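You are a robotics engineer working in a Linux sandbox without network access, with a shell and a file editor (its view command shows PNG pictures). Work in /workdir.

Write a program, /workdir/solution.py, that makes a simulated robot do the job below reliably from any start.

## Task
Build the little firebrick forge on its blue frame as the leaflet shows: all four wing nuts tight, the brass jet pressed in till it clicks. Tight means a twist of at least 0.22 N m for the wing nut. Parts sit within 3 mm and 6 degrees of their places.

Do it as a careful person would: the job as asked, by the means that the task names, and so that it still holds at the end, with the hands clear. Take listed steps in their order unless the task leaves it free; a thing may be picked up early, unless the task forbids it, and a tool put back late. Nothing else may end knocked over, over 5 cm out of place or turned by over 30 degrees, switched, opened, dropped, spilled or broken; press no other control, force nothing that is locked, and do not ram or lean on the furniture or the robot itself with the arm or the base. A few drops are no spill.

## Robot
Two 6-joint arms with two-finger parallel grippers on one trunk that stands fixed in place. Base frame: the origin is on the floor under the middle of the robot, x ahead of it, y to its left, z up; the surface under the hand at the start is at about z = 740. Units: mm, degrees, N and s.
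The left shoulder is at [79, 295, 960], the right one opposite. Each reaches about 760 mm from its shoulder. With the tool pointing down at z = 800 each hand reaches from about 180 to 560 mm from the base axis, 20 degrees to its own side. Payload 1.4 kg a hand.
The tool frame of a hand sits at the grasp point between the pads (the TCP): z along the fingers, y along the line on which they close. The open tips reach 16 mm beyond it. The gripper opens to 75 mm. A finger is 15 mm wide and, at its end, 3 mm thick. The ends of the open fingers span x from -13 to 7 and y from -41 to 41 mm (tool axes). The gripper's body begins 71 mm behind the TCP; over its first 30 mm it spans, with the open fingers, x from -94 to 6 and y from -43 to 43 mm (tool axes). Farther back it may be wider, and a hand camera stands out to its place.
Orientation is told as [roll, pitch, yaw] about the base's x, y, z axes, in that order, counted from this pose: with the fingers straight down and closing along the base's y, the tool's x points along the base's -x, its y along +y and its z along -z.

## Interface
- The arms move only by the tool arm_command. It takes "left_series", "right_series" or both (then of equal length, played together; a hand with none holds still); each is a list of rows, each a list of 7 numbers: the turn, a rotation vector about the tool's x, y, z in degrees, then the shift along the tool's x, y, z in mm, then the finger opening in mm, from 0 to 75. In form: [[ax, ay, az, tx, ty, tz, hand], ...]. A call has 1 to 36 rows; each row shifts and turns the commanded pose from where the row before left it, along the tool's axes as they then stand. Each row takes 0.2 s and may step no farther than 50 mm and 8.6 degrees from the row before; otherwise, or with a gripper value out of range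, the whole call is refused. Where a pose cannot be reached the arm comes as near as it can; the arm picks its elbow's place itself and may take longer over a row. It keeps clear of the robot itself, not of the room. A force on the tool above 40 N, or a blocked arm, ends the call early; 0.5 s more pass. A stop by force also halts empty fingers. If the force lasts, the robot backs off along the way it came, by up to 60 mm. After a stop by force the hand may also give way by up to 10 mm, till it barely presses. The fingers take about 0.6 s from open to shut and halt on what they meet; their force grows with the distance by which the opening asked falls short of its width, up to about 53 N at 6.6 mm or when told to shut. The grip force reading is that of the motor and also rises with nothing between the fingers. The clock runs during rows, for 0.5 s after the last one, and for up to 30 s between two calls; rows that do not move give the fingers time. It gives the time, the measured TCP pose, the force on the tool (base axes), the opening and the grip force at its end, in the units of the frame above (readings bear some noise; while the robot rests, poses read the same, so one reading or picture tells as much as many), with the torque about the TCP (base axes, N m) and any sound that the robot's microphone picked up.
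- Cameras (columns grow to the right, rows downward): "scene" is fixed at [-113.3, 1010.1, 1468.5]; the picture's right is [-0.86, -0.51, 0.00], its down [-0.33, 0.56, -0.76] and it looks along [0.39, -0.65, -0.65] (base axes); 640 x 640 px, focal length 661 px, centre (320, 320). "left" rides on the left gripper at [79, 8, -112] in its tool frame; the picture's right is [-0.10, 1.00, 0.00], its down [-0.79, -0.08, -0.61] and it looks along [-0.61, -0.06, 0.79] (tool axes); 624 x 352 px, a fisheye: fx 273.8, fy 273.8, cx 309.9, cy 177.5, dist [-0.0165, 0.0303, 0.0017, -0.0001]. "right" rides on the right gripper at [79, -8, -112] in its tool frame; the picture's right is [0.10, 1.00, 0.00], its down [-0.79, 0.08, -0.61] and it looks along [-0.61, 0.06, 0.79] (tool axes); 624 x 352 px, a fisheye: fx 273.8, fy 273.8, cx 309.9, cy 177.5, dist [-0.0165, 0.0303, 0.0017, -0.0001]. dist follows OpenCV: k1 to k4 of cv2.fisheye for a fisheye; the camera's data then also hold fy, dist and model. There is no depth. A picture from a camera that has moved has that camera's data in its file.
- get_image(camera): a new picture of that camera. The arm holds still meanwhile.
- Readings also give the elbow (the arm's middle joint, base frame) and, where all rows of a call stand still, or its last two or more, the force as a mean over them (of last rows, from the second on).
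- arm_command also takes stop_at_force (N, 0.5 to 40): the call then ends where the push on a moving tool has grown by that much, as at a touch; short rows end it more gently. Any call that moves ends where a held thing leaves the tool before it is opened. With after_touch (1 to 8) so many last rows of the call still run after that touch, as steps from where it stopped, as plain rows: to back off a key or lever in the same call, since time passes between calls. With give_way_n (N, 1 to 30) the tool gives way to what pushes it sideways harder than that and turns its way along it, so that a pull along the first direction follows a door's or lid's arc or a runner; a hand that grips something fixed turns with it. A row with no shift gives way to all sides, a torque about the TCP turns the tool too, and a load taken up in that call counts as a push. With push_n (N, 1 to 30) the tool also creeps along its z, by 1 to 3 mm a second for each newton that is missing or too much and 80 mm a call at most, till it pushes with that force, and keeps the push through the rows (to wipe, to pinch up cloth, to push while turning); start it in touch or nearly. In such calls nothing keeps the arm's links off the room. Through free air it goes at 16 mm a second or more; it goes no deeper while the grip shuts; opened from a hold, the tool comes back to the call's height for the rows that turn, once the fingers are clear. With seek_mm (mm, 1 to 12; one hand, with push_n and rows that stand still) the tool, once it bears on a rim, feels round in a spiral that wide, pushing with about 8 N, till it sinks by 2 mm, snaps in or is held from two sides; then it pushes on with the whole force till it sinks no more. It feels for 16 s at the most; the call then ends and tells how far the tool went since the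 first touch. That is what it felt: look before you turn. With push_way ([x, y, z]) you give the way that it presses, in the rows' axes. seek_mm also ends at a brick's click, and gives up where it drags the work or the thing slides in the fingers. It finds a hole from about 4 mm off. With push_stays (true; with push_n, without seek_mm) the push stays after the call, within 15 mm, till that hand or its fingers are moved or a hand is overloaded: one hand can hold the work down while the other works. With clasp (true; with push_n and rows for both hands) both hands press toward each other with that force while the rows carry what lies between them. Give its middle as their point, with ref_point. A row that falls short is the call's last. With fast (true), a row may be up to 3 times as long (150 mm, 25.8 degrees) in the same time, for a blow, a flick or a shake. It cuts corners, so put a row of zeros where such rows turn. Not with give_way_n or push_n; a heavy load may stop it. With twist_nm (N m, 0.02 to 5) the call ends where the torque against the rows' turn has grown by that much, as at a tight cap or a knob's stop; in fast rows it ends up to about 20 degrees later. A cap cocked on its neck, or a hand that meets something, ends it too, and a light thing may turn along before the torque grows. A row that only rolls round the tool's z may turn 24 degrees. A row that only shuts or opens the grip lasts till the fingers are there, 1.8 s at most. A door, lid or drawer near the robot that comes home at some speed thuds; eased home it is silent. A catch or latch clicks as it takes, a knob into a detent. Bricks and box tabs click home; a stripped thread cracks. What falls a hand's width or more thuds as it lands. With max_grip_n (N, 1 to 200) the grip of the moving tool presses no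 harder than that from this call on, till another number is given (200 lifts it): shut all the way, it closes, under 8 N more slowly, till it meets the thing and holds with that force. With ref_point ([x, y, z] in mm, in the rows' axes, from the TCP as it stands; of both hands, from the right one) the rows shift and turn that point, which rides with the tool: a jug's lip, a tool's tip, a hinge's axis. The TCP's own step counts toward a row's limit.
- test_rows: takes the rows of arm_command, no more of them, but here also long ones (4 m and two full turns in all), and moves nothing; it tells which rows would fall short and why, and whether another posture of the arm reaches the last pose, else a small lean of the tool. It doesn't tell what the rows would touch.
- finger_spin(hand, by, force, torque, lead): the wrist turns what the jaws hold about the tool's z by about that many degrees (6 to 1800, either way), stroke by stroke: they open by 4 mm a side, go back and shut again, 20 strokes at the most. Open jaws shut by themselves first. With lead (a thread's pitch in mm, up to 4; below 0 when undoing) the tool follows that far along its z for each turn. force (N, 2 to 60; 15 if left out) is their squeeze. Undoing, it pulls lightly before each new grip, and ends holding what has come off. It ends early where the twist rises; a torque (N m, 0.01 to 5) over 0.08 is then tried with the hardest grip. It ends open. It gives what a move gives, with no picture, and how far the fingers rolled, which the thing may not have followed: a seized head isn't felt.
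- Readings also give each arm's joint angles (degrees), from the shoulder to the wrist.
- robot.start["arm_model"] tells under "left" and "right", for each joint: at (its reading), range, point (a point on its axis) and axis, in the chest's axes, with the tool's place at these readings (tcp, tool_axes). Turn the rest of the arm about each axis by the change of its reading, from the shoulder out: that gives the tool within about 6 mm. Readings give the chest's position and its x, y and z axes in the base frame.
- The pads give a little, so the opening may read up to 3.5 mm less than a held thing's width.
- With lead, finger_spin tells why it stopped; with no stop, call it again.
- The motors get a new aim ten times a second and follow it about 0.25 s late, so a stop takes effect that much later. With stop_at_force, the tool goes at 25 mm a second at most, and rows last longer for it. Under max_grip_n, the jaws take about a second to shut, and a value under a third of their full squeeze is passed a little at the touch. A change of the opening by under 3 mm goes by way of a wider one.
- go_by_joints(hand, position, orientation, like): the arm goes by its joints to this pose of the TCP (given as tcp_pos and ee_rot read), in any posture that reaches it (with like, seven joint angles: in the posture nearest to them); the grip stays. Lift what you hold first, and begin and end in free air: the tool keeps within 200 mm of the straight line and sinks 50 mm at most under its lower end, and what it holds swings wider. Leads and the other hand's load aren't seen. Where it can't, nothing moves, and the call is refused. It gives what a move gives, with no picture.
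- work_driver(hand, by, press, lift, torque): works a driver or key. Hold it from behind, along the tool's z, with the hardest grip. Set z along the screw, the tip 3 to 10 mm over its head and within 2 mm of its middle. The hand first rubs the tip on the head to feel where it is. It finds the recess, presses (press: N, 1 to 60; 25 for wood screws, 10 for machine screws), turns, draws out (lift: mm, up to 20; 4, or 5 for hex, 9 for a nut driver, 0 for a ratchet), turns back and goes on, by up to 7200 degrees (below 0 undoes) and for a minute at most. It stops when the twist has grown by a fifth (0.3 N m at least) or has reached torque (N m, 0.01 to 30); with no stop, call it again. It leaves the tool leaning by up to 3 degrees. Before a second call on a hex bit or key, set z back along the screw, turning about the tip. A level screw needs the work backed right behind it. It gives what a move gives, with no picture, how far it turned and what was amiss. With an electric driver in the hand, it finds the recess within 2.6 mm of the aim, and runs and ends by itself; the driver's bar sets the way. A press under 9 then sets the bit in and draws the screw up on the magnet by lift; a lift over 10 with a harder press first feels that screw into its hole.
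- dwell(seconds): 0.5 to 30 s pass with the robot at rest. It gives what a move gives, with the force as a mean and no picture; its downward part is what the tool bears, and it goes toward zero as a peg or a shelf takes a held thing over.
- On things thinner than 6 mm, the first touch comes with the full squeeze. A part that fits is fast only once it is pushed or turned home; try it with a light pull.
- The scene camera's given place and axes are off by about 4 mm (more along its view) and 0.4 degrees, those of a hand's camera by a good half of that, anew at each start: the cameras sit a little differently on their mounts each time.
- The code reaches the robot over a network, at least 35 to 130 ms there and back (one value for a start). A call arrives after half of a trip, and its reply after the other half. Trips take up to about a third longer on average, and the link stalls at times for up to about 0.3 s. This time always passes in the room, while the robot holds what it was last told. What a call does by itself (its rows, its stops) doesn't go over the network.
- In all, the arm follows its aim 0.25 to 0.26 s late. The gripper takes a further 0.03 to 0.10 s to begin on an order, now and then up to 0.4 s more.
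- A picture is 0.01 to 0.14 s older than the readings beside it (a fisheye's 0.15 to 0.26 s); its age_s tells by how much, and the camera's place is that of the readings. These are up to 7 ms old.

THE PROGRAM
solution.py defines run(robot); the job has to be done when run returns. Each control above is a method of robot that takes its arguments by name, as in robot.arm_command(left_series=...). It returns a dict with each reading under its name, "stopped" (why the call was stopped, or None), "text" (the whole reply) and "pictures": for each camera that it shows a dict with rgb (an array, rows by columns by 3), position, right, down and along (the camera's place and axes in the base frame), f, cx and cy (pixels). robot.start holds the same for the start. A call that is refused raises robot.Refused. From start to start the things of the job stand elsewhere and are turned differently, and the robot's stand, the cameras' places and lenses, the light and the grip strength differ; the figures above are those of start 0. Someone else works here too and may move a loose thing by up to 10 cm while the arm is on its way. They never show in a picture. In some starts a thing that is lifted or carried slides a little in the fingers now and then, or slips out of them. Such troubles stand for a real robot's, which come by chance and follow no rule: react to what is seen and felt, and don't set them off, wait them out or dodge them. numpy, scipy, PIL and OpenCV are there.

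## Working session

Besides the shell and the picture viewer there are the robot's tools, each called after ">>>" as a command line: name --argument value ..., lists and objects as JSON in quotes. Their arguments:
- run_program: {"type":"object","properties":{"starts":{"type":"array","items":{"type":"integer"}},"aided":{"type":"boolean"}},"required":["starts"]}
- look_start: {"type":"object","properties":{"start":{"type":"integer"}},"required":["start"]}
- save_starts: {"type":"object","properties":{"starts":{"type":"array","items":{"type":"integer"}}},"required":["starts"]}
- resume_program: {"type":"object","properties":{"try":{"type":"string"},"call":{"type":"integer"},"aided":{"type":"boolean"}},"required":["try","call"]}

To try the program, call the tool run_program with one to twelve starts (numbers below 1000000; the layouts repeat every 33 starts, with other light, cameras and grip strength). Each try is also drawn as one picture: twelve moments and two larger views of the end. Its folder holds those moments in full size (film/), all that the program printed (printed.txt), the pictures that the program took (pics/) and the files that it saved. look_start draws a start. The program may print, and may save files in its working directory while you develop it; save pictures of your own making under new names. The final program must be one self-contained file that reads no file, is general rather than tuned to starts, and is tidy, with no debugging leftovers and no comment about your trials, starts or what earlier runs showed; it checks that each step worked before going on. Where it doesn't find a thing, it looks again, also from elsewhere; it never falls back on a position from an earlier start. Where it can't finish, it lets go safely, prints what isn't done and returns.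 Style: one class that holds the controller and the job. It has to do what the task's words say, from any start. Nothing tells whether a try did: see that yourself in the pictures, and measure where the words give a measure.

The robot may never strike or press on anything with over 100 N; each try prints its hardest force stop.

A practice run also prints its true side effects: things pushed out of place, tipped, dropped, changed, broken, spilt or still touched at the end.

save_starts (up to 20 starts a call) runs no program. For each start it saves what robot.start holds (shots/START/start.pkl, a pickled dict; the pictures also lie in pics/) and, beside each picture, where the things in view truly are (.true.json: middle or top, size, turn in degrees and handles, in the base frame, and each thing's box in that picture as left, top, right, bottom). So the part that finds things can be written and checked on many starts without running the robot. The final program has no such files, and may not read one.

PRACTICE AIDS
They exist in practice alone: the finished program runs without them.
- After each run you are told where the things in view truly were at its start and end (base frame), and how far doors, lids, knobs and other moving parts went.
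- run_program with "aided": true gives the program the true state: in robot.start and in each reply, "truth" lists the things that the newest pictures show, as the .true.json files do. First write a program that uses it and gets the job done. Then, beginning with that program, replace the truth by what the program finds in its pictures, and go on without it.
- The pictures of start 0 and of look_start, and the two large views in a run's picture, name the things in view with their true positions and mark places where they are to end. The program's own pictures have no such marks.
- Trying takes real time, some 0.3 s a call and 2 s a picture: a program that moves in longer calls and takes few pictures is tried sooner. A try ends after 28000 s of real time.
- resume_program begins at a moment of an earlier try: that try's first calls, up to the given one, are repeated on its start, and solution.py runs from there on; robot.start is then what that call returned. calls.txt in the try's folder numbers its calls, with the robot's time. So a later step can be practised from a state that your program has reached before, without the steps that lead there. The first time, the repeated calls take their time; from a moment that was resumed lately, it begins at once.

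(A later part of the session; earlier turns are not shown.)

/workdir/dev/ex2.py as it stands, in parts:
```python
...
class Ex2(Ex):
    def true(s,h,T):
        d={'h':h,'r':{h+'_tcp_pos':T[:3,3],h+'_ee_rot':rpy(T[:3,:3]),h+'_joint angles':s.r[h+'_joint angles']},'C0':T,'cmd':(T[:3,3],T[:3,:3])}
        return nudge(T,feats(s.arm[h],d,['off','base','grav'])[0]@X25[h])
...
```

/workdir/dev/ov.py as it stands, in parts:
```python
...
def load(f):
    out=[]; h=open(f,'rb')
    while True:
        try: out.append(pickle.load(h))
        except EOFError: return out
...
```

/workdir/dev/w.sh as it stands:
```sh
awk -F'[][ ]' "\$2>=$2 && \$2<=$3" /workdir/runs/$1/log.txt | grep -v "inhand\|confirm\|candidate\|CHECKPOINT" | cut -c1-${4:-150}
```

>>> run_program --starts '[166,170,158,160,163,151,139,141,162,148,165,142]' --aided true

```text
start 166: the program ran to its end; ended at 1895 s after 1089 calls; force stops 0; side effects: none; picture: runs/049_start166/film.png
truly, at the start (base frame, mm): forge frame middle [479.0, -22.0, 822.0], turned -94.0 degrees; flat firebrick middle [403.0, 137.0, 756.0], turned -8.0 degrees; flat firebrick middle [668.0, 4.0, 756.0], turned 91.0 degrees; flat firebrick middle [336.0, 240.0, 756.0], turned 19.0 degrees; flat firebrick middle [597.0, 160.0, 756.0], turned 10.0 degrees; flat firebrick middle [404.0, 400.0, 756.0], turned -131.0 degrees; bored firebrick middle [568.0, 315.0, 756.0], turned 108.0 degrees; long firebrick middle [559.0, -202.0, 768.0], turned -100.0 degrees; clamp bar middle [282.0, -65.0, 745.0], turned -102.0 degrees; long firebrick middle [547.0, -287.0, 768.0], turned -94.0 degrees; clamp bar middle [348.0, -30.0, 745.0], turned -89.0 degrees; short firebrick middle [753.0, -292.0, 768.0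], turned -130.0 degrees; burner nozzle middle [317.0, -501.0, 763.0], turned 127.0 degrees; burner pipe middle [420.0, -361.0, 796.0], turned -89.0 degrees; air bell middle [504.0, -435.0, 765.0], turned 52.0 degrees; wing nut middle [331.0, -209.0, 749.0], turned 54.0 degrees
truly, at the end (base frame, mm): forge frame middle [404.0, -21.0, 822.0], turned -91.0 degrees; flat firebrick middle [460.0, -21.0, 776.0], turned -91.0 degrees; flat firebrick middle [349.0, -21.0, 865.0], turned 89.0 degrees; flat firebrick middle [403.0, -20.0, 776.0], turned -92.0 degrees; flat firebrick middle [461.0, -20.0, 865.0], turned -91.0 degrees; flat firebrick middle [348.0, -20.0, 776.0], turned 88.0 degrees; bored firebrick middle [404.0, -21.0, 865.0], turned 89.0 degrees; long firebrick middle [404.0, 33.0, 820.0], turned -91.0 degrees; clamp bar middle [459.0, -21.0, 886.0], turned -91.0 degrees; long firebrick middle [404.0, -76.0, 820.0], turned -90.0 degrees; clamp bar middle [349.0, -21.0, 886.0], turned -92.0 degrees; burner nozzle middle [403.0, -22.0, 880.0], turned -150.0 degrees; burner pipe middle [404.0, -21.0, 925.0], turned -39.0 degrees; air bell middle [404.0, -21.0, 975.0], turned 104.0 degrees; wing nut middle [460.0, 60.0, 900.0], turned 46.0 degrees; wing nut middle [347.0, -101.0, 899.0], turned 29.0 degrees
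Not done: a short sits 4.4 mm off its place.
Not done: a jet sits 3.6 mm off its place.
All parts are in.

start 170: the program ran to its end; ended at 2550 s after 1009 calls; force stops 0; side effects: bf jet is still touched; picture: runs/049_start170/film.png
truly, at the start (base frame, mm): forge frame middle [480.0, 174.0, 822.0], turned 91.0 degrees; flat firebrick middle [292.0, 355.0, 756.0], turned 4.0 degrees; flat firebrick middle [512.0, 352.0, 756.0], turned 178.0 degrees; flat firebrick middle [303.0, 452.0, 756.0], turned -3.0 degrees; flat firebrick middle [516.0, 445.0, 756.0], turned 14.0 degrees; flat firebrick middle [300.0, 597.0, 756.0], turned 52.0 degrees; bored firebrick middle [468.0, 628.0, 756.0], turned -139.0 degrees; long firebrick middle [464.0, 26.0, 768.0], turned -89.0 degrees; clamp bar middle [226.0, 182.0, 745.0], turned -93.0 degrees; long firebrick middle [485.0, -271.0, 768.0], turned -90.0 degrees; clamp bar middle [318.0, 173.0, 745.0], turned -85.0 degrees; short firebrick middle [621.0, 11.0, 768.0], turned 157.0 degrees; burner nozzle middle [549.0, -115.0, 763.0], turned -72.0 degrees; burner pipe middle [353.0, -142.0, 796.0], turned -76.0 degrees; air bell middle [413.0, -49.0, 765.0], turned -52.0 degrees; wing nut middle [224.0, -208.0, 749.0], turned 15.0 degrees
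truly, at the end (base frame, mm): forge frame middle [432.0, 24.0, 822.0], turned 92.0 degrees; flat firebrick middle [292.0, 355.0, 756.0], turned 4.0 degrees; flat firebrick middle [512.0, 352.0, 756.0], turned 178.0 degrees; flat firebrick middle [303.0, 452.0, 756.0], turned -3.0 degrees; flat firebrick middle [376.0, 23.0, 776.0], turned -88.0 degrees; flat firebrick middle [300.0, 597.0, 756.0], turned 52.0 degrees; bored firebrick middle [468.0, 628.0, 756.0], turned -139.0 degrees; long firebrick middle [256.0, -24.0, 768.0], turned 0.0 degrees; clamp bar middle [403.0, -371.0, 745.0], turned 180.0 degrees; long firebrick middle [485.0, -271.0, 768.0], turned -90.0 degrees; clamp bar middle [318.0, 173.0, 745.0], turned -85.0 degrees; short firebrick middle [355.0, 523.0, 768.0], turned 180.0 degrees; burner nozzle middle [549.0, -115.0, 763.0], turned -72.0 degrees; burner pipe middle [353.0, -142.0, 796.0], turned -76.0 degrees; air bell middle [456.0, -173.0, 765.0], turned -70.0 degrees; wing nut middle [224.0, -208.0, 749.0], turned 15.0 degrees
setting the frame up: the long is not where it was
part 2, flat: a jet is not to be found
part 2, flat: a jet is not to be found
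part 2, flat: a jet is not to be found
part 2, flat: a jet is not to be found
part 2, flat: a jet is not to be found
part 2, flat: a jet is not to be found
part 2, flat: a jet is not to be found
part 2, flat: a jet is not to be found
Not done: part 2, flat, and all after it.

start 158: the program ran to its end; ended at 2930 s after 1783 calls; force stops 0; side effects: bf nozzle is still touched; picture: runs/049_start158/film.png
truly, at the start (base frame, mm): forge frame middle [425.0, 144.0, 822.0], turned -89.0 degrees; flat firebrick middle [294.0, 308.0, 756.0], turned -2.0 degrees; flat firebrick middle [584.0, 65.0, 756.0], turned 93.0 degrees; flat firebrick middle [287.0, 387.0, 756.0], turned 1.0 degrees; flat firebrick middle [547.0, 342.0, 756.0], turned -79.0 degrees; flat firebrick middle [299.0, 559.0, 756.0], turned 114.0 degrees; bored firebrick middle [454.0, 502.0, 756.0], turned 33.0 degrees; long firebrick middle [495.0, -61.0, 768.0], turned -91.0 degrees; clamp bar middle [229.0, 56.0, 745.0], turned -97.0 degrees; long firebrick middle [468.0, -135.0, 768.0], turned -93.0 degrees; clamp bar middle [292.0, 120.0, 745.0], turned -93.0 degrees; short firebrick middle [723.0, -89.0, 768.0], turned -169.0 degrees; burner nozzle middle [314.0, -32.0, 763.0], turned -82.0 degrees; burner pipe middle [401.0, -211.0, 796.0], turned -65.0 degrees; air bell middle [502.0, -245.0, 765.0], turned 78.0 degrees; wing nut middle [249.0, -192.0, 749.0], turned 108.0 degrees
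truly, at the end (base frame, mm): forge frame middle [426.0, 16.0, 822.0], turned -86.0 degrees; flat firebrick middle [481.0, 20.0, 776.0], turned -86.0 degrees; flat firebrick middle [371.0, 12.0, 865.0], turned 94.0 degrees; flat firebrick middle [481.0, 19.0, 865.0], turned -86.0 degrees; flat firebrick middle [371.0, 10.0, 776.0], turned -87.0 degrees; flat firebrick middle [426.0, 14.0, 776.0], turned -87.0 degrees; bored firebrick middle [427.0, 11.0, 865.0], turned -86.0 degrees; long firebrick middle [431.0, -41.0, 820.0], turned -86.0 degrees; clamp bar middle [372.0, 13.0, 886.0], turned -86.0 degrees; long firebrick middle [422.0, 71.0, 820.0], turned -86.0 degrees; clamp bar middle [482.0, 20.0, 886.0], turned -86.0 degrees; burner nozzle middle [444.0, 14.0, 904.0], turned 10.0 degrees; burner pipe middle [401.0, -211.0, 796.0], turned -65.0 degrees; air bell middle [502.0, -245.0, 765.0], turned 78.0 degrees; wing nut middle [487.0, -62.0, 900.0], turned 58.0 degrees; wing nut middle [475.0, 101.0, 899.0], turned 39.0 degrees
part 3, flat: the flat does not go into its place
part 3, flat: the flat sits badly in the hand
part 12, nut: the nut does not get tight
part 13, nut: the nut does not get tight
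part 16, nozzle: the nozzle does not go into its place
part 16, nozzle: the nozzle does not go into its place
part 16, nozzle: the nozzle does not go into its place
part 16, nozzle: the nozzle does not go into its place
part 16, nozzle: the nozzle does not go into its place
part 16, nozzle: the nozzle does not go into its place
part 16, nozzle: the nozzle does not go into its place
CRASH SystemError('setbacks')

start 160: the program ran to its end; ended at 2738 s after 1378 calls; force stops 0; side effects: none; picture: runs/049_start160/film.png
truly, at the start (base frame, mm): forge frame middle [374.0, -13.0, 822.0], turned -91.0 degrees; flat firebrick middle [257.0, 154.0, 756.0], turned -2.0 degrees; flat firebrick middle [435.0, 129.0, 756.0], turned -2.0 degrees; flat firebrick middle [235.0, 277.0, 756.0], turned -10.0 degrees; flat firebrick middle [464.0, 263.0, 756.0], turned -3.0 degrees; flat firebrick middle [244.0, 390.0, 756.0], turned -173.0 degrees; bored firebrick middle [420.0, 414.0, 756.0], turned -27.0 degrees; long firebrick middle [567.0, -138.0, 768.0], turned -51.0 degrees; clamp bar middle [254.0, -209.0, 745.0], turned 0.0 degrees; long firebrick middle [587.0, -341.0, 768.0], turned -15.0 degrees; clamp bar middle [205.0, -5.0, 745.0], turned -95.0 degrees; short firebrick middle [403.0, -262.0, 768.0], turned 98.0 degrees; burner nozzle middle [429.0, -440.0, 763.0], turned 167.0 degrees; burner pipe middle [300.0, -367.0, 796.0], turned -90.0 degrees; air bell middle [541.0, -483.0, 765.0], turned 177.0 degrees; wing nut middle [265.0, -145.0, 749.0], turned 85.0 degrees
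truly, at the end (base frame, mm): forge frame middle [395.0, -14.0, 822.0], turned -90.0 degrees; flat firebrick middle [452.0, -14.0, 865.0], turned 90.0 degrees; flat firebrick middle [395.0, -14.0, 776.0], turned -91.0 degrees; flat firebrick middle [339.0, -13.0, 865.0], turned -92.0 degrees; flat firebrick middle [450.0, -13.0, 776.0], turned -91.0 degrees; flat firebrick middle [340.0, -14.0, 776.0], turned 89.0 degrees; bored firebrick middle [395.0, -14.0, 865.0], turned -91.0 degrees; long firebrick middle [395.0, -70.0, 820.0], turned -91.0 degrees; clamp bar middle [341.0, -12.0, 886.0], turned 90.0 degrees; long firebrick middle [396.0, 42.0, 820.0], turned -90.0 degrees; clamp bar middle [450.0, -15.0, 886.0], turned -91.0 degrees; burner nozzle middle [396.0, -14.0, 880.0], turned -131.0 degrees; burner pipe middle [396.0, -13.0, 925.0], turned -16.0 degrees; air bell middle [395.0, -13.0, 975.0], turned -108.0 degrees; wing nut middle [451.0, 67.0, 899.0], turned 4.0 degrees; wing nut middle [340.0, -95.0, 900.0], turned 76.0 degrees
part 9, flat: the flat is not where it was
part 19, jet: the jet is not where it was
part 19, jet: the jet is not where it was
part 19, jet: the jet is not where it was
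part 19, jet: the jet is not in the hand
part 19, jet: a jet is not to be found
part 19, jet: a jet is not to be found
part 19, jet: no way to bring a jet to its place
part 19, jet: the jet does not click
Not done: a pipe sits 5.3 mm off its place.
Not done: a bell sits 11.2 mm off its place.
Not done: part 19, jet, and all after it.

start 163: the program ran to its end; ended at 1401 s after 1026 calls; force stops 0; side effects: none; picture: runs/049_start163/film.png
truly, at the start (base frame, mm): forge frame middle [440.0, 181.0, 822.0], turned -102.0 degrees; flat firebrick middle [317.0, 350.0, 756.0], turned 1.0 degrees; flat firebrick middle [525.0, 343.0, 756.0], turned 4.0 degrees; flat firebrick middle [383.0, 555.0, 756.0], turned 170.0 degrees; flat firebrick middle [554.0, 426.0, 756.0], turned 0.0 degrees; flat firebrick middle [246.0, 518.0, 756.0], turned 85.0 degrees; bored firebrick middle [591.0, 574.0, 756.0], turned 96.0 degrees; long firebrick middle [479.0, 22.0, 768.0], turned -93.0 degrees; clamp bar middle [204.0, 163.0, 745.0], turned -92.0 degrees; long firebrick middle [472.0, -260.0, 768.0], turned -39.0 degrees; clamp bar middle [266.0, 188.0, 745.0], turned -83.0 degrees; short firebrick middle [557.0, -61.0, 768.0], turned 115.0 degrees; burner nozzle middle [679.0, 28.0, 763.0], turned -57.0 degrees; burner pipe middle [310.0, -164.0, 796.0], turned -90.0 degrees; air bell middle [259.0, -237.0, 765.0], turned 44.0 degrees; wing nut middle [359.0, -31.0, 749.0], turned 178.0 degrees
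truly, at the end (base frame, mm): forge frame middle [399.0, 45.0, 828.0], turned -89.0 degrees; flat firebrick middle [408.0, 252.0, 756.0], turned 0.0 degrees; flat firebrick middle [452.0, 45.0, 778.0], turned -89.0 degrees; flat firebrick middle [335.0, 576.0, 756.0], turned -90.0 degrees; flat firebrick middle [405.0, 328.0, 756.0], turned 0.0 degrees; flat firebrick middle [246.0, 518.0, 756.0], turned 85.0 degrees; bored firebrick middle [610.0, 627.0, 756.0], turned 102.0 degrees; long firebrick middle [505.0, 574.0, 768.0], turned 0.0 degrees; clamp bar middle [235.0, 128.0, 745.0], turned -90.0 degrees; long firebrick middle [472.0, -260.0, 768.0], turned -39.0 degrees; clamp bar middle [358.0, -22.0, 745.0], turned 0.0 degrees; short firebrick middle [380.0, 451.0, 768.0], turned -179.0 degrees; burner nozzle middle [679.0, 28.0, 763.0], turned -57.0 degrees; burner pipe middle [310.0, -164.0, 796.0], turned -90.0 degrees; air bell middle [259.0, -237.0, 765.0], turned 44.0 degrees; wing nut middle [382.0, -220.0, 749.0], turned -149.0 degrees
setting the frame up: the hand does not get down to the long
part 2, flat: the flat does not go into its place
part 2, flat: the flat does not go into its place
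part 2, flat: the flat does not go into its place
part 2, flat: the flat does not go into its place
part 2, flat: the flat does not go into its place
part 2, flat: the flat does not go into its place
part 2, flat: the flat does not go into its place
part 2, flat: the flat does not go into its place
Not done: part 2, flat, and all after it.

start 151: the program ran to its end; ended at 2006 s after 1163 calls; force stops 0; side effects: none; picture: runs/049_start151/film.png
truly, at the start (base frame, mm): forge frame middle [446.0, 73.0, 822.0], turned 104.0 degrees; flat firebrick middle [293.0, 240.0, 756.0], turned 0.0 degrees; flat firebrick middle [492.0, 243.0, 756.0], turned -5.0 degrees; flat firebrick middle [293.0, 314.0, 756.0], turned -178.0 degrees; flat firebrick middle [467.0, 369.0, 756.0], turned -138.0 degrees; flat firebrick middle [312.0, 463.0, 756.0], turned -85.0 degrees; bored firebrick middle [455.0, 541.0, 756.0], turned -1.0 degrees; long firebrick middle [562.0, -86.0, 768.0], turned -89.0 degrees; clamp bar middle [217.0, 97.0, 745.0], turned -87.0 degrees; long firebrick middle [430.0, -156.0, 768.0], turned -85.0 degrees; clamp bar middle [287.0, 64.0, 745.0], turned -85.0 degrees; short firebrick middle [596.0, -241.0, 768.0], turned 132.0 degrees; burner nozzle middle [475.0, -229.0, 763.0], turned -91.0 degrees; burner pipe middle [316.0, -238.0, 796.0], turned -85.0 degrees; air bell middle [313.0, -422.0, 765.0], turned -155.0 degrees; wing nut middle [268.0, -75.0, 749.0], turned 3.0 degrees
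truly, at the end (base frame, mm): forge frame middle [399.0, 45.0, 822.0], turned 91.0 degrees; flat firebrick middle [343.0, 43.0, 865.0], turned -90.0 degrees; flat firebrick middle [343.0, 45.0, 776.0], turned -89.0 degrees; flat firebrick middle [454.0, 46.0, 865.0], turned 90.0 degrees; flat firebrick middle [400.0, 46.0, 776.0], turned 91.0 degrees; flat firebrick middle [455.0, 45.0, 776.0], turned 91.0 degrees; bored firebrick middle [398.0, 44.0, 865.0], turned -90.0 degrees; long firebrick middle [400.0, -10.0, 820.0], turned -89.0 degrees; clamp bar middle [454.0, 47.0, 886.0], turned -90.0 degrees; long firebrick middle [397.0, 101.0, 820.0], turned -89.0 degrees; clamp bar middle [344.0, 43.0, 886.0], turned -90.0 degrees; short firebrick middle [335.0, 43.0, 820.0], turned -89.0 degrees; burner nozzle middle [397.0, 44.0, 880.0], turned -38.0 degrees; burner pipe middle [397.0, 45.0, 925.0], turned -52.0 degrees; air bell middle [397.0, 45.0, 975.0], turned -60.0 degrees; wing nut middle [453.0, 127.0, 899.0], turned -135.0 degrees
setting the frame up: the bar is not where it was
part 6, short: the short is not where it was
All parts are in.

start 139: the program ran to its end; ended at 2149 s after 1262 calls; force stops 0; side effects: none; picture: runs/049_start139/film.png
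truly, at the start (base frame, mm): forge frame middle [450.0, 94.0, 822.0], turned -97.0 degrees; flat firebrick middle [277.0, 258.0, 756.0], turned -4.0 degrees; flat firebrick middle [499.0, 248.0, 756.0], turned 2.0 degrees; flat firebrick middle [302.0, 354.0, 756.0], turned 0.0 degrees; flat firebrick middle [479.0, 372.0, 756.0], turned 9.0 degrees; flat firebrick middle [295.0, 518.0, 756.0], turned 51.0 degrees; bored firebrick middle [515.0, 529.0, 756.0], turned 116.0 degrees; long firebrick middle [642.0, -341.0, 768.0], turned 11.0 degrees; clamp bar middle [237.0, 74.0, 745.0], turned -97.0 degrees; long firebrick middle [475.0, -249.0, 768.0], turned -70.0 degrees; clamp bar middle [305.0, 38.0, 745.0], turned -94.0 degrees; short firebrick middle [419.0, -370.0, 768.0], turned -166.0 degrees; burner nozzle middle [622.0, 12.0, 763.0], turned -171.0 degrees; burner pipe middle [333.0, -255.0, 796.0], turned -91.0 degrees; air bell middle [410.0, -132.0, 765.0], turned -55.0 degrees; wing nut middle [496.0, -97.0, 749.0], turned 112.0 degrees
truly, at the end (base frame, mm): forge frame middle [421.0, 34.0, 822.0], turned -89.0 degrees; flat firebrick middle [366.0, 32.0, 865.0], turned -91.0 degrees; flat firebrick middle [421.0, 34.0, 776.0], turned -89.0 degrees; flat firebrick middle [477.0, 36.0, 865.0], turned -91.0 degrees; flat firebrick middle [476.0, 36.0, 776.0], turned -89.0 degrees; flat firebrick middle [366.0, 33.0, 776.0], turned -89.0 degrees; bored firebrick middle [421.0, 33.0, 865.0], turned -91.0 degrees; long firebrick middle [419.0, 92.0, 820.0], turned 91.0 degrees; clamp bar middle [476.0, 36.0, 886.0], turned -89.0 degrees; long firebrick middle [422.0, -20.0, 821.0], turned -90.0 degrees; clamp bar middle [366.0, 32.0, 886.0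], turned -89.0 degrees; burner nozzle middle [420.0, 33.0, 880.0], turned -174.0 degrees; burner pipe middle [420.0, 33.0, 926.0], turned -61.0 degrees; air bell middle [420.0, 33.0, 975.0], turned -26.0 degrees; wing nut middle [478.0, -46.0, 899.0], turned -149.0 degrees; wing nut middle [364.0, 114.0, 900.0], turned -88.0 degrees
part 6, short: the short brick has to be set again
part 7, flat: the flat did not stay in its place
part 7, flat: the flat is not where it was
part 7, flat: the flat is not where it was
part 15, nut: the nut does not go into its place
All parts are in.

start 141: the program ran to its end; ended at 1863 s after 1040 calls; force stops 0; side effects: none; picture: runs/049_start141/film.png
truly, at the start (base frame, mm): forge frame middle [451.0, 1.0, 822.0], turned -79.0 degrees; flat firebrick middle [291.0, 186.0, 756.0], turned -3.0 degrees; flat firebrick middle [490.0, 171.0, 756.0], turned -2.0 degrees; flat firebrick middle [301.0, 264.0, 756.0], turned 2.0 degrees; flat firebrick middle [504.0, 285.0, 756.0], turned 0.0 degrees; flat firebrick middle [300.0, 412.0, 756.0], turned 169.0 degrees; bored firebrick middle [476.0, 367.0, 756.0], turned 9.0 degrees; long firebrick middle [470.0, -145.0, 768.0], turned -91.0 degrees; clamp bar middle [233.0, -34.0, 745.0], turned -88.0 degrees; long firebrick middle [504.0, -231.0, 768.0], turned -87.0 degrees; clamp bar middle [298.0, 41.0, 745.0], turned -86.0 degrees; short firebrick middle [654.0, -301.0, 768.0], turned -179.0 degrees; burner nozzle middle [265.0, -398.0, 763.0], turned -7.0 degrees; burner pipe middle [324.0, -298.0, 796.0], turned -110.0 degrees; air bell middle [468.0, -413.0, 765.0], turned 94.0 degrees; wing nut middle [308.0, -142.0, 749.0], turned 107.0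 degrees
truly, at the end (base frame, mm): forge frame middle [415.0, 3.0, 822.0], turned -89.0 degrees; flat firebrick middle [471.0, 5.0, 865.0], turned -91.0 degrees; flat firebrick middle [414.0, 5.0, 776.0], turned -89.0 degrees; flat firebrick middle [359.0, 3.0, 865.0], turned -90.0 degrees; flat firebrick middle [469.0, 5.0, 776.0], turned -89.0 degrees; flat firebrick middle [359.0, 2.0, 776.0], turned 91.0 degrees; bored firebrick middle [414.0, 3.0, 865.0], turned -90.0 degrees; long firebrick middle [415.0, -52.0, 820.0], turned -89.0 degrees; clamp bar middle [470.0, 5.0, 886.0], turned -90.0 degrees; long firebrick middle [414.0, 58.0, 820.0], turned -89.0 degrees; clamp bar middle [360.0, 4.0, 886.0], turned -89.0 degrees; burner nozzle middle [414.0, 4.0, 880.0], turned 103.0 degrees; burner pipe middle [414.0, 4.0, 925.0], turned -60.0 degrees; air bell middle [414.0, 4.0, 975.0], turned 164.0 degrees; wing nut middle [469.0, 86.0, 899.0], turned 2.0 degrees; wing nut middle [471.0, -77.0, 899.0], turned -155.0 degrees
part 3, flat: the flat is not where it was
part 5, long: the long brick has to be set again
part 15, nut: the nut is not where it was
Not done: a pipe sits 4.5 mm off its place.
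All parts are in.

start 162: the program ran to its end; ended at 2026 s after 1174 calls; force stops 0; side effects: none; picture: runs/049_start162/film.png
truly, at the start (base frame, mm): forge frame middle [469.0, 147.0, 822.0], turned -84.0 degrees; flat firebrick middle [281.0, 311.0, 756.0], turned -1.0 degrees; flat firebrick middle [513.0, 308.0, 756.0], turned 1.0 degrees; flat firebrick middle [317.0, 393.0, 756.0], turned -7.0 degrees; flat firebrick middle [557.0, 404.0, 756.0], turned -171.0 degrees; flat firebrick middle [278.0, 536.0, 756.0], turned -138.0 degrees; bored firebrick middle [488.0, 529.0, 756.0], turned 12.0 degrees; long firebrick middle [583.0, -60.0, 768.0], turned 92.0 degrees; clamp bar middle [230.0, 99.0, 745.0], turned -94.0 degrees; long firebrick middle [565.0, -126.0, 768.0], turned -87.0 degrees; clamp bar middle [303.0, 81.0, 745.0], turned -87.0 degrees; short firebrick middle [620.0, 43.0, 768.0], turned -76.0 degrees; burner nozzle middle [392.0, -333.0, 763.0], turned 137.0 degrees; burner pipe middle [362.0, -256.0, 796.0], turned -109.0 degrees; air bell middle [426.0, -157.0, 765.0], turned -175.0 degrees; wing nut middle [454.0, -58.0, 749.0], turned -102.0 degrees
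truly, at the end (base frame, mm): forge frame middle [337.0, 60.0, 822.0], turned -88.0 degrees; flat firebrick middle [282.0, 59.0, 865.0], turned -90.0 degrees; flat firebrick middle [392.0, 61.0, 776.0], turned -89.0 degrees; flat firebrick middle [257.0, 59.0, 776.0], turned -89.0 degrees; flat firebrick middle [324.0, 61.0, 776.0], turned 91.0 degrees; flat firebrick middle [393.0, 61.0, 865.0], turned 90.0 degrees; bored firebrick middle [337.0, 58.0, 865.0], turned -90.0 degrees; long firebrick middle [336.0, 117.0, 820.0], turned 92.0 degrees; clamp bar middle [282.0, 57.0, 886.0], turned -89.0 degrees; long firebrick middle [338.0, 3.0, 820.0], turned -90.0 degrees; clamp bar middle [392.0, 60.0, 886.0], turned -89.0 degrees; burner nozzle middle [337.0, 58.0, 880.0], turned -174.0 degrees; burner pipe middle [337.0, 59.0, 925.0], turned -59.0 degrees; air bell middle [337.0, 58.0, 975.0], turned -143.0 degrees; wing nut middle [280.0, 140.0, 899.0], turned -155.0 degrees; wing nut middle [394.0, -20.0, 899.0], turned -107.0 degrees
part 3, flat: the flat brick has to be set again
part 3, flat: the flat brick has to be set again
part 3, flat: the flat brick has to be set again
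part 4, long: the long is not where it was
part 4, long: the long brick has to be set again
part 6, short: the short brick has to be set again
part 10, bar: the bar is not in the hand
Not done: a flat sits 13.2 mm off its place.
Not done: a flat sits 24.4 mm off its place.
All parts are in.

start 148: the program ran to its end; ended at 2253 s after 1335 calls; force stops 0; side effects: none; picture: runs/049_start148/film.png
truly, at the start (base frame, mm): forge frame middle [478.0, 192.0, 822.0], turned -172.0 degrees; flat firebrick middle [297.0, 351.0, 756.0], turned -1.0 degrees; flat firebrick middle [484.0, 356.0, 756.0], turned 2.0 degrees; flat firebrick middle [301.0, 452.0, 756.0], turned 0.0 degrees; flat firebrick middle [482.0, 452.0, 756.0], turned -2.0 degrees; flat firebrick middle [300.0, 529.0, 756.0], turned 1.0 degrees; bored firebrick middle [374.0, 648.0, 756.0], turned 167.0 degrees; long firebrick middle [574.0, -5.0, 768.0], turned -93.0 degrees; clamp bar middle [229.0, 127.0, 745.0], turned -83.0 degrees; long firebrick middle [622.0, -220.0, 768.0], turned 9.0 degrees; clamp bar middle [324.0, 189.0, 745.0], turned -93.0 degrees; short firebrick middle [397.0, 18.0, 768.0], turned -150.0 degrees; burner nozzle middle [295.0, 44.0, 763.0], turned -162.0 degrees; burner pipe middle [303.0, -148.0, 796.0], turned -94.0 degrees; air bell middle [387.0, -93.0, 765.0], turned 32.0 degrees; wing nut middle [254.0, -53.0, 749.0], turned -81.0 degrees
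truly, at the end (base frame, mm): forge frame middle [365.0, 38.0, 822.0], turned -179.0 degrees; flat firebrick middle [365.0, -18.0, 776.0], turned 1.0 degrees; flat firebrick middle [364.0, 38.0, 776.0], turned 1.0 degrees; flat firebrick middle [364.0, -18.0, 865.0], turned 0.0 degrees; flat firebrick middle [365.0, 93.0, 776.0], turned 1.0 degrees; flat firebrick middle [365.0, 92.0, 865.0], turned 1.0 degrees; bored firebrick middle [365.0, 37.0, 865.0], turned -179.0 degrees; long firebrick middle [308.0, 37.0, 820.0], turned 1.0 degrees; clamp bar middle [363.0, 93.0, 886.0], turned 1.0 degrees; long firebrick middle [420.0, 36.0, 820.0], turned -179.0 degrees; clamp bar middle [365.0, -18.0, 886.0], turned -179.0 degrees; short firebrick middle [364.0, -26.0, 820.0], turned -179.0 degrees; burner nozzle middle [364.0, 38.0, 880.0], turned -174.0 degrees; burner pipe middle [364.0, 38.0, 925.0], turned -79.0 degrees; air bell middle [365.0, 39.0, 975.0], turned -4.0 degrees; wing nut middle [447.0, -16.0, 899.0], turned -92.0 degrees
part 1, flat: the flat is not in the hand
part 13, nut: the nut does not get tight
All parts are in.

start 165: the program ran to its end; ended at 2054 s after 1187 calls; force stops 0; side effects: none; picture: runs/049_start165/film.png
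truly, at the start (base frame, mm): forge frame middle [450.0, 185.0, 822.0], turned -97.0 degrees; flat firebrick middle [299.0, 342.0, 756.0], turned -4.0 degrees; flat firebrick middle [479.0, 352.0, 756.0], turned 2.0 degrees; flat firebrick middle [291.0, 456.0, 756.0], turned 0.0 degrees; flat firebrick middle [485.0, 437.0, 756.0], turned 1.0 degrees; flat firebrick middle [295.0, 641.0, 756.0], turned -37.0 degrees; bored firebrick middle [455.0, 597.0, 756.0], turned -53.0 degrees; long firebrick middle [470.0, 5.0, 768.0], turned -91.0 degrees; clamp bar middle [237.0, 178.0, 745.0], turned -102.0 degrees; long firebrick middle [658.0, -92.0, 768.0], turned -102.0 degrees; clamp bar middle [301.0, 168.0, 745.0], turned -89.0 degrees; short firebrick middle [666.0, 16.0, 768.0], turned 56.0 degrees; burner nozzle middle [234.0, -286.0, 763.0], turned 97.0 degrees; burner pipe middle [311.0, -144.0, 796.0], turned -88.0 degrees; air bell middle [275.0, -69.0, 765.0], turned -64.0 degrees; wing nut middle [513.0, 49.0, 749.0], turned -1.0 degrees
truly, at the end (base frame, mm): forge frame middle [407.0, 21.0, 822.0], turned -89.0 degrees; flat firebrick middle [351.0, 19.0, 776.0], turned -90.0 degrees; flat firebrick middle [462.0, 23.0, 776.0], turned -89.0 degrees; flat firebrick middle [353.0, 21.0, 865.0], turned -90.0 degrees; flat firebrick middle [406.0, 21.0, 776.0], turned -90.0 degrees; flat firebrick middle [465.0, 21.0, 865.0], turned -89.0 degrees; bored firebrick middle [408.0, 20.0, 865.0], turned -90.0 degrees; long firebrick middle [410.0, -36.0, 820.0], turned -89.0 degrees; clamp bar middle [353.0, 21.0, 886.0], turned -88.0 degrees; long firebrick middle [405.0, 78.0, 820.0], turned -89.0 degrees; clamp bar middle [462.0, 23.0, 886.0],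 turned -89.0 degrees; burner nozzle middle [408.0, 20.0, 880.0], turned 149.0 degrees; burner pipe middle [408.0, 20.0, 925.0], turned -79.0 degrees; air bell middle [286.0, -81.0, 760.0], turned -37.0 degrees; wing nut middle [460.0, 104.0, 899.0], turned -4.0 degrees; wing nut middle [464.0, -59.0, 899.0], turned 148.0 degrees
part 6, short: the short brick has to be set again
part 12, nut: the nut does not get tight
part 18, bell: no way to bring a bell to its place
part 18, bell: no way to bring a bell to its place
part 18, bell: no way to bring a bell to its place
part 18, bell: no way to bring a bell to its place
part 18, bell: no way to bring a bell to its place
part 18, bell: no way to bring a bell to its place
part 18, bell: no way to bring a bell to its place
part 18, bell: no way to bring a bell to its place
Not done: part 18, bell, and all after it.

start 142: the program ran to its end; ended at 2177 s after 1209 calls; force stops 0; side effects: none; picture: runs/049_start142/film.png
truly, at the start (base frame, mm): forge frame middle [524.0, 179.0, 822.0], turned -92.0 degrees; flat firebrick middle [411.0, 328.0, 756.0], turned -3.0 degrees; flat firebrick middle [591.0, 341.0, 756.0], turned 10.0 degrees; flat firebrick middle [401.0, 421.0, 756.0], turned 1.0 degrees; flat firebrick middle [590.0, 451.0, 756.0], turned -11.0 degrees; flat firebrick middle [426.0, 582.0, 756.0], turned -116.0 degrees; bored firebrick middle [566.0, 587.0, 756.0], turned 90.0 degrees; long firebrick middle [757.0, -182.0, 768.0], turned 75.0 degrees; clamp bar middle [328.0, 162.0, 745.0], turned -77.0 degrees; long firebrick middle [677.0, -43.0, 768.0], turned -34.0 degrees; clamp bar middle [393.0, 156.0, 745.0], turned -90.0 degrees; short firebrick middle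 [404.0, -274.0, 768.0], turned -108.0 degrees; burner nozzle middle [464.0, 11.0, 763.0], turned -144.0 degrees; burner pipe middle [386.0, -172.0, 796.0], turned -85.0 degrees; air bell middle [550.0, -344.0, 765.0], turned 14.0 degrees; wing nut middle [526.0, 1.0, 749.0], turned 24.0 degrees
truly, at the end (base frame, mm): forge frame middle [395.0, 27.0, 822.0], turned -90.0 degrees; flat firebrick middle [451.0, 27.0, 776.0], turned -90.0 degrees; flat firebrick middle [395.0, 28.0, 776.0], turned -92.0 degrees; flat firebrick middle [340.0, 27.0, 776.0], turned -92.0 degrees; flat firebrick middle [341.0, 27.0, 865.0], turned -91.0 degrees; flat firebrick middle [452.0, 26.0, 865.0], turned 89.0 degrees; bored firebrick middle [396.0, 27.0, 865.0], turned -91.0 degrees; long firebrick middle [396.0, 84.0, 820.0], turned 90.0 degrees; clamp bar middle [450.0, 28.0, 886.0], turned -91.0 degrees; long firebrick middle [396.0, -30.0, 820.0], turned -90.0 degrees; clamp bar middle [341.0, 26.0, 886.0], turned -90.0 degrees; burner nozzle middle [394.0, 28.0, 880.0], turned -136.0 degrees; burner pipe middle [395.0, 29.0, 925.0], turned -55.0 degrees; air bell middle [395.0, 28.0, 975.0], turned 64.0 degrees; wing nut middle [340.0, -54.0, 899.0], turned -92.0 degrees; wing nut middle [451.0, 108.0, 899.0], turned -171.0 degrees
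setting the frame up: the bar is not in the hand
setting the frame up: the bar is not where it was
setting the frame up: the frame did not get to its place
part 2, flat: the flat is not in the hand
part 9, flat: the flat is not in the hand
part 9, flat: the flat is not where it was
Not done: a jet sits 3.3 mm off its place.
All parts are in.
```

```bash
cd /workdir; pkill -f "sleep 120"; pkill -f "tmp/mem.txt"; sort -k2 -n tmp/mem.txt | tail -1
sh dev/w.sh 049_start170 21 120 170 | grep -v "settle\|  see\|excess\|then\|released\|BRING" | head -40; grep -n "jet" runs/049_start170/log.txt | grep -v "candidate\|confirm\|best\|SEARCH" | head -12 | cut -c1-170
```

```text
02:01:15 1621 0.32
[21 21] SEARCH short [592.  23. 740.]
[24 50] SEARCH short [592.  23. 740.]
[27 58] FOUND short [619.8  11.7 740. ] 0.01 0.80 6
[29 61] SEARCH jet [202. 131. 740.]
[31 67] SEARCH jet [202. 131. 740.]
[34 76] best jet [202.8 121.3 740. ] 0.00 0.52 17
[34 76] FOUND jet [208.5 120.9 751.2] 0.44 0.83 38
[38 88] SITE [440.  30.] 90.00 ['long', 'bell']
[38 88] PARK long [280. -20.] 24.91 0.03 -> 0.00
[38 88] PICK long left [459.1  29.6 792.3] tilt 10 [-0.7  0.  36. ] [-33.4  59.8  57.8  55.5   6.5  36. ]
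[43 100] SETBACK setting the frame up the long is not where it was
[50 105] LOST long 5 [461.9  30.3 740. ]
[53 112] SEARCH long [461.5  30.1 740. ]
[56 120] SEARCH long [461.5  30.1 740. ]
[59 129] best long [0. 0. 0.] 0.00 0 4
[59 129] best long [400.6  34.1 748.6] 25.74 0.63 8
[59 129] SEARCH long [551.5  30.1 740. ]
[61 138] FOUND long [402.8   8.5 740. ] 0.02 0.79 4
[64 146] SITE [440.  30.] 90.00 ['bell', 'long']
[64 146] PARK long [255. -20.] 22.74 0.07 -> 0.00
[64 146] PICK long right [364.6   7.8 792.3] tilt 10 [36.7 -0.  36. ] [ 44.3  45.3  85.1  41.7  -6.3 -40.8]
[72 161]   grip 37.70
[83 173] PARK short [355. 530.] 22.63 0.18 -> 0.00
[83 173] PICK short left [604.2  21.3 792.8] tilt 37 [ 8.   0.  39.4] [-28.   68.   47.8  28.6   3.9   6.6]
[93 190]   grip 37.40
[104 204] PARK bell [ 455. -170.] 25.14 0.02 -> 0.00
[104 204] PICK bell right [410.1 -48.2 790.4] tilt 10 [-0.5 -0.4 34. ] [36.1 45.1 85.9 38.   0.9  5.3]
[112 217]   grip 46.00
155:[34 76] FOUND jet [208.5 120.9 751.2] 0.44 0.83 38
158:[38 88]   see frame 224 0.78 0.83 jet 118 0.81 0.97
275:[144 266]   see frame 328 0.82 0.93 ~ jet! 133 0.34 0.62 bar 163 0.81 0.84
298:[173 311]   see ~ jet! 72 0.02 0.00 frame 342 0.81 0.84
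310:[186 334]   see frame 205 0.79 0.81 ~ jet! 84 0.21 0.00 flat 196 0.90 0.94
315:[191 340]   see frame 196 0.80 0.81 ~ jet! 127 0.26 0.00 flat 167 0.86 0.90
318:[193 342]   see frame 195 0.80 0.78 ~ jet! 133 0.21 0.00 flat 126 0.86 0.90
322:[196 345]   see frame 185 0.80 0.74 ~ jet! 115 0.23 0.00 flat 189 0.88 0.97
326:[196 345] LOST jet 5 [212.6 121.8 750.5]
327:[198 351]   see frame 172 0.82 0.84 ~ jet! 77 0.13 0.00
538:[222 418] FOUND jet [ 297.3 -146.   758.4] 92.87 0.58 9
539:[224 424]   see frame 84 0.76 0.77 ~ jet! 114 0.37 0.04
```

```bash
cd /workdir && cat dev/ov.py | head -30; sh dev/w.sh 049_start170 112 175 150 | grep "PARK\|PICK\|RAKE\|SITE\|jet"; python dev/ov.py 049_start170 1 2 38 144 >/dev/null; python - <<'E'
import json,glob
for f in glob.glob('/workdir/shots/5/**/*.true.json',recursive=True):
    d=json.load(open(f)); d=d if isinstance(d,list) else d['things']
    print([(t['name'],t['centre'],t['foot_top_z']) for t in d if 'jet' in t['name'] or 'bar' in t['name']])
E
```

```text
# ov.py RUN SCALE COLS call... : overlays of what the filter believed -> tmp/m.png ; CROP=x0,y0,x1,y1 (in the turned picture)
import sys; sys.path.insert(0,'/workdir/dev')
from lib import *
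import json
def load(f):
    out=[]; h=open(f,'rb')
    while True:
        try: out.append(pickle.load(h))
        except EOFError: return out
def picfiles(run):
    calls=[int(l.split()[0].rstrip(':.')) for l in open(f'/workdir/runs/{run}/calls.txt') if 'get_image' in l]
    files=[f for f in sorted(glob.glob(f'/workdir/runs/{run}/pics/*.png'),key=lambda f:int(os.path.basename(f).split('_')[0])) if not os.path.basename(f).startswith('000')]
    return dict(zip(calls[::-1],files[::-1]))
def show(run,n,scale=2,raw=False):
    S=load(f'/workdir/runs/{run}/seen.pkl'); s=min(S[::-1],key=lambda s:abs(s[0]-n))
    n,hand,cam,tool,op,things=s[:6]; f=picfiles(run)[n]
    pic=json.load(open(f[:-4]+'.json')); pic['rgb']=cv2.imread(f)[:,:,::-1]
    b=ForgeBuilder.__new__(ForgeBuilder); b.things=[Record(kind=k,pose=T,parent=None) for k,T in things]
    v=Record(rgb=pic['rgb'],lens=make_lens(pic),camera=cam,robot=[(*x,1.) for x in b.hand_bodies(tool,op)])
    im=cv2.resize(v.rgb[::-1,::-1,::-1],None,fx=scale,fy=scale,interpolation=cv2.INTER_CUBIC) if raw else overlay(b,v,scale)
    if os.environ.get('CROP'):
        x0,y0,x1,y1=[int(int(x)*scale) for x in os.environ['CROP'].split(',')]; im=im[y0:y1,x0:x1]
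    return im,n
if __name__=='__main__':
    R=[show(sys.argv[1],abs(int(n)),int(sys.argv[2]),int(n)<0) for n in sys.argv[4:]]
    mont([r[0] for r in R],'/workdir/tmp/m.png',int(sys.argv[3]),1,[r[1] for r in R])
[125 229] RAKE bar [223.1 186.5] [20.9  0.   0. ] left 15.69 tilt 0 [-32.   16.  145.9  19.2   1.   34.1]
[134 252] PARK bar [ 405. -370.] 13.65 0.03 -> 0.00
[134 252] PICK bar right [229.5 183.4 760.9] tilt 16 [0.1 0.  4.7] [70.9 61.3 61.7 40.2  5.2 17.8]
[144 266]   see frame 328 0.82 0.93 ~ jet! 133 0.34 0.62 bar 163 0.81 0.84
[173 311]   see ~ jet! 72 0.02 0.00 frame 342 0.81 0.84
[173 311] PICK flat left [486.7 445.7 778.9] tilt 1 [-25.9   0.   22.6] [17.1 63.3 55.  62.1  1.4 -0.7]
[('clamp bar', [226.0, 182.0, 745.0], [740.0, 750.0]), ('clamp bar', [318.0, 173.0, 745.0], [740.0, 750.0])]
[('clamp bar', [226.0, 182.0, 745.0], [740.0, 750.0]), ('clamp bar', [318.0, 173.0, 745.0], [740.0, 750.0])]
[('clamp bar', [226.0, 182.0, 745.0], [740.0, 750.0]), ('clamp bar', [318.0, 173.0, 745.0], [740.0, 750.0])]
```

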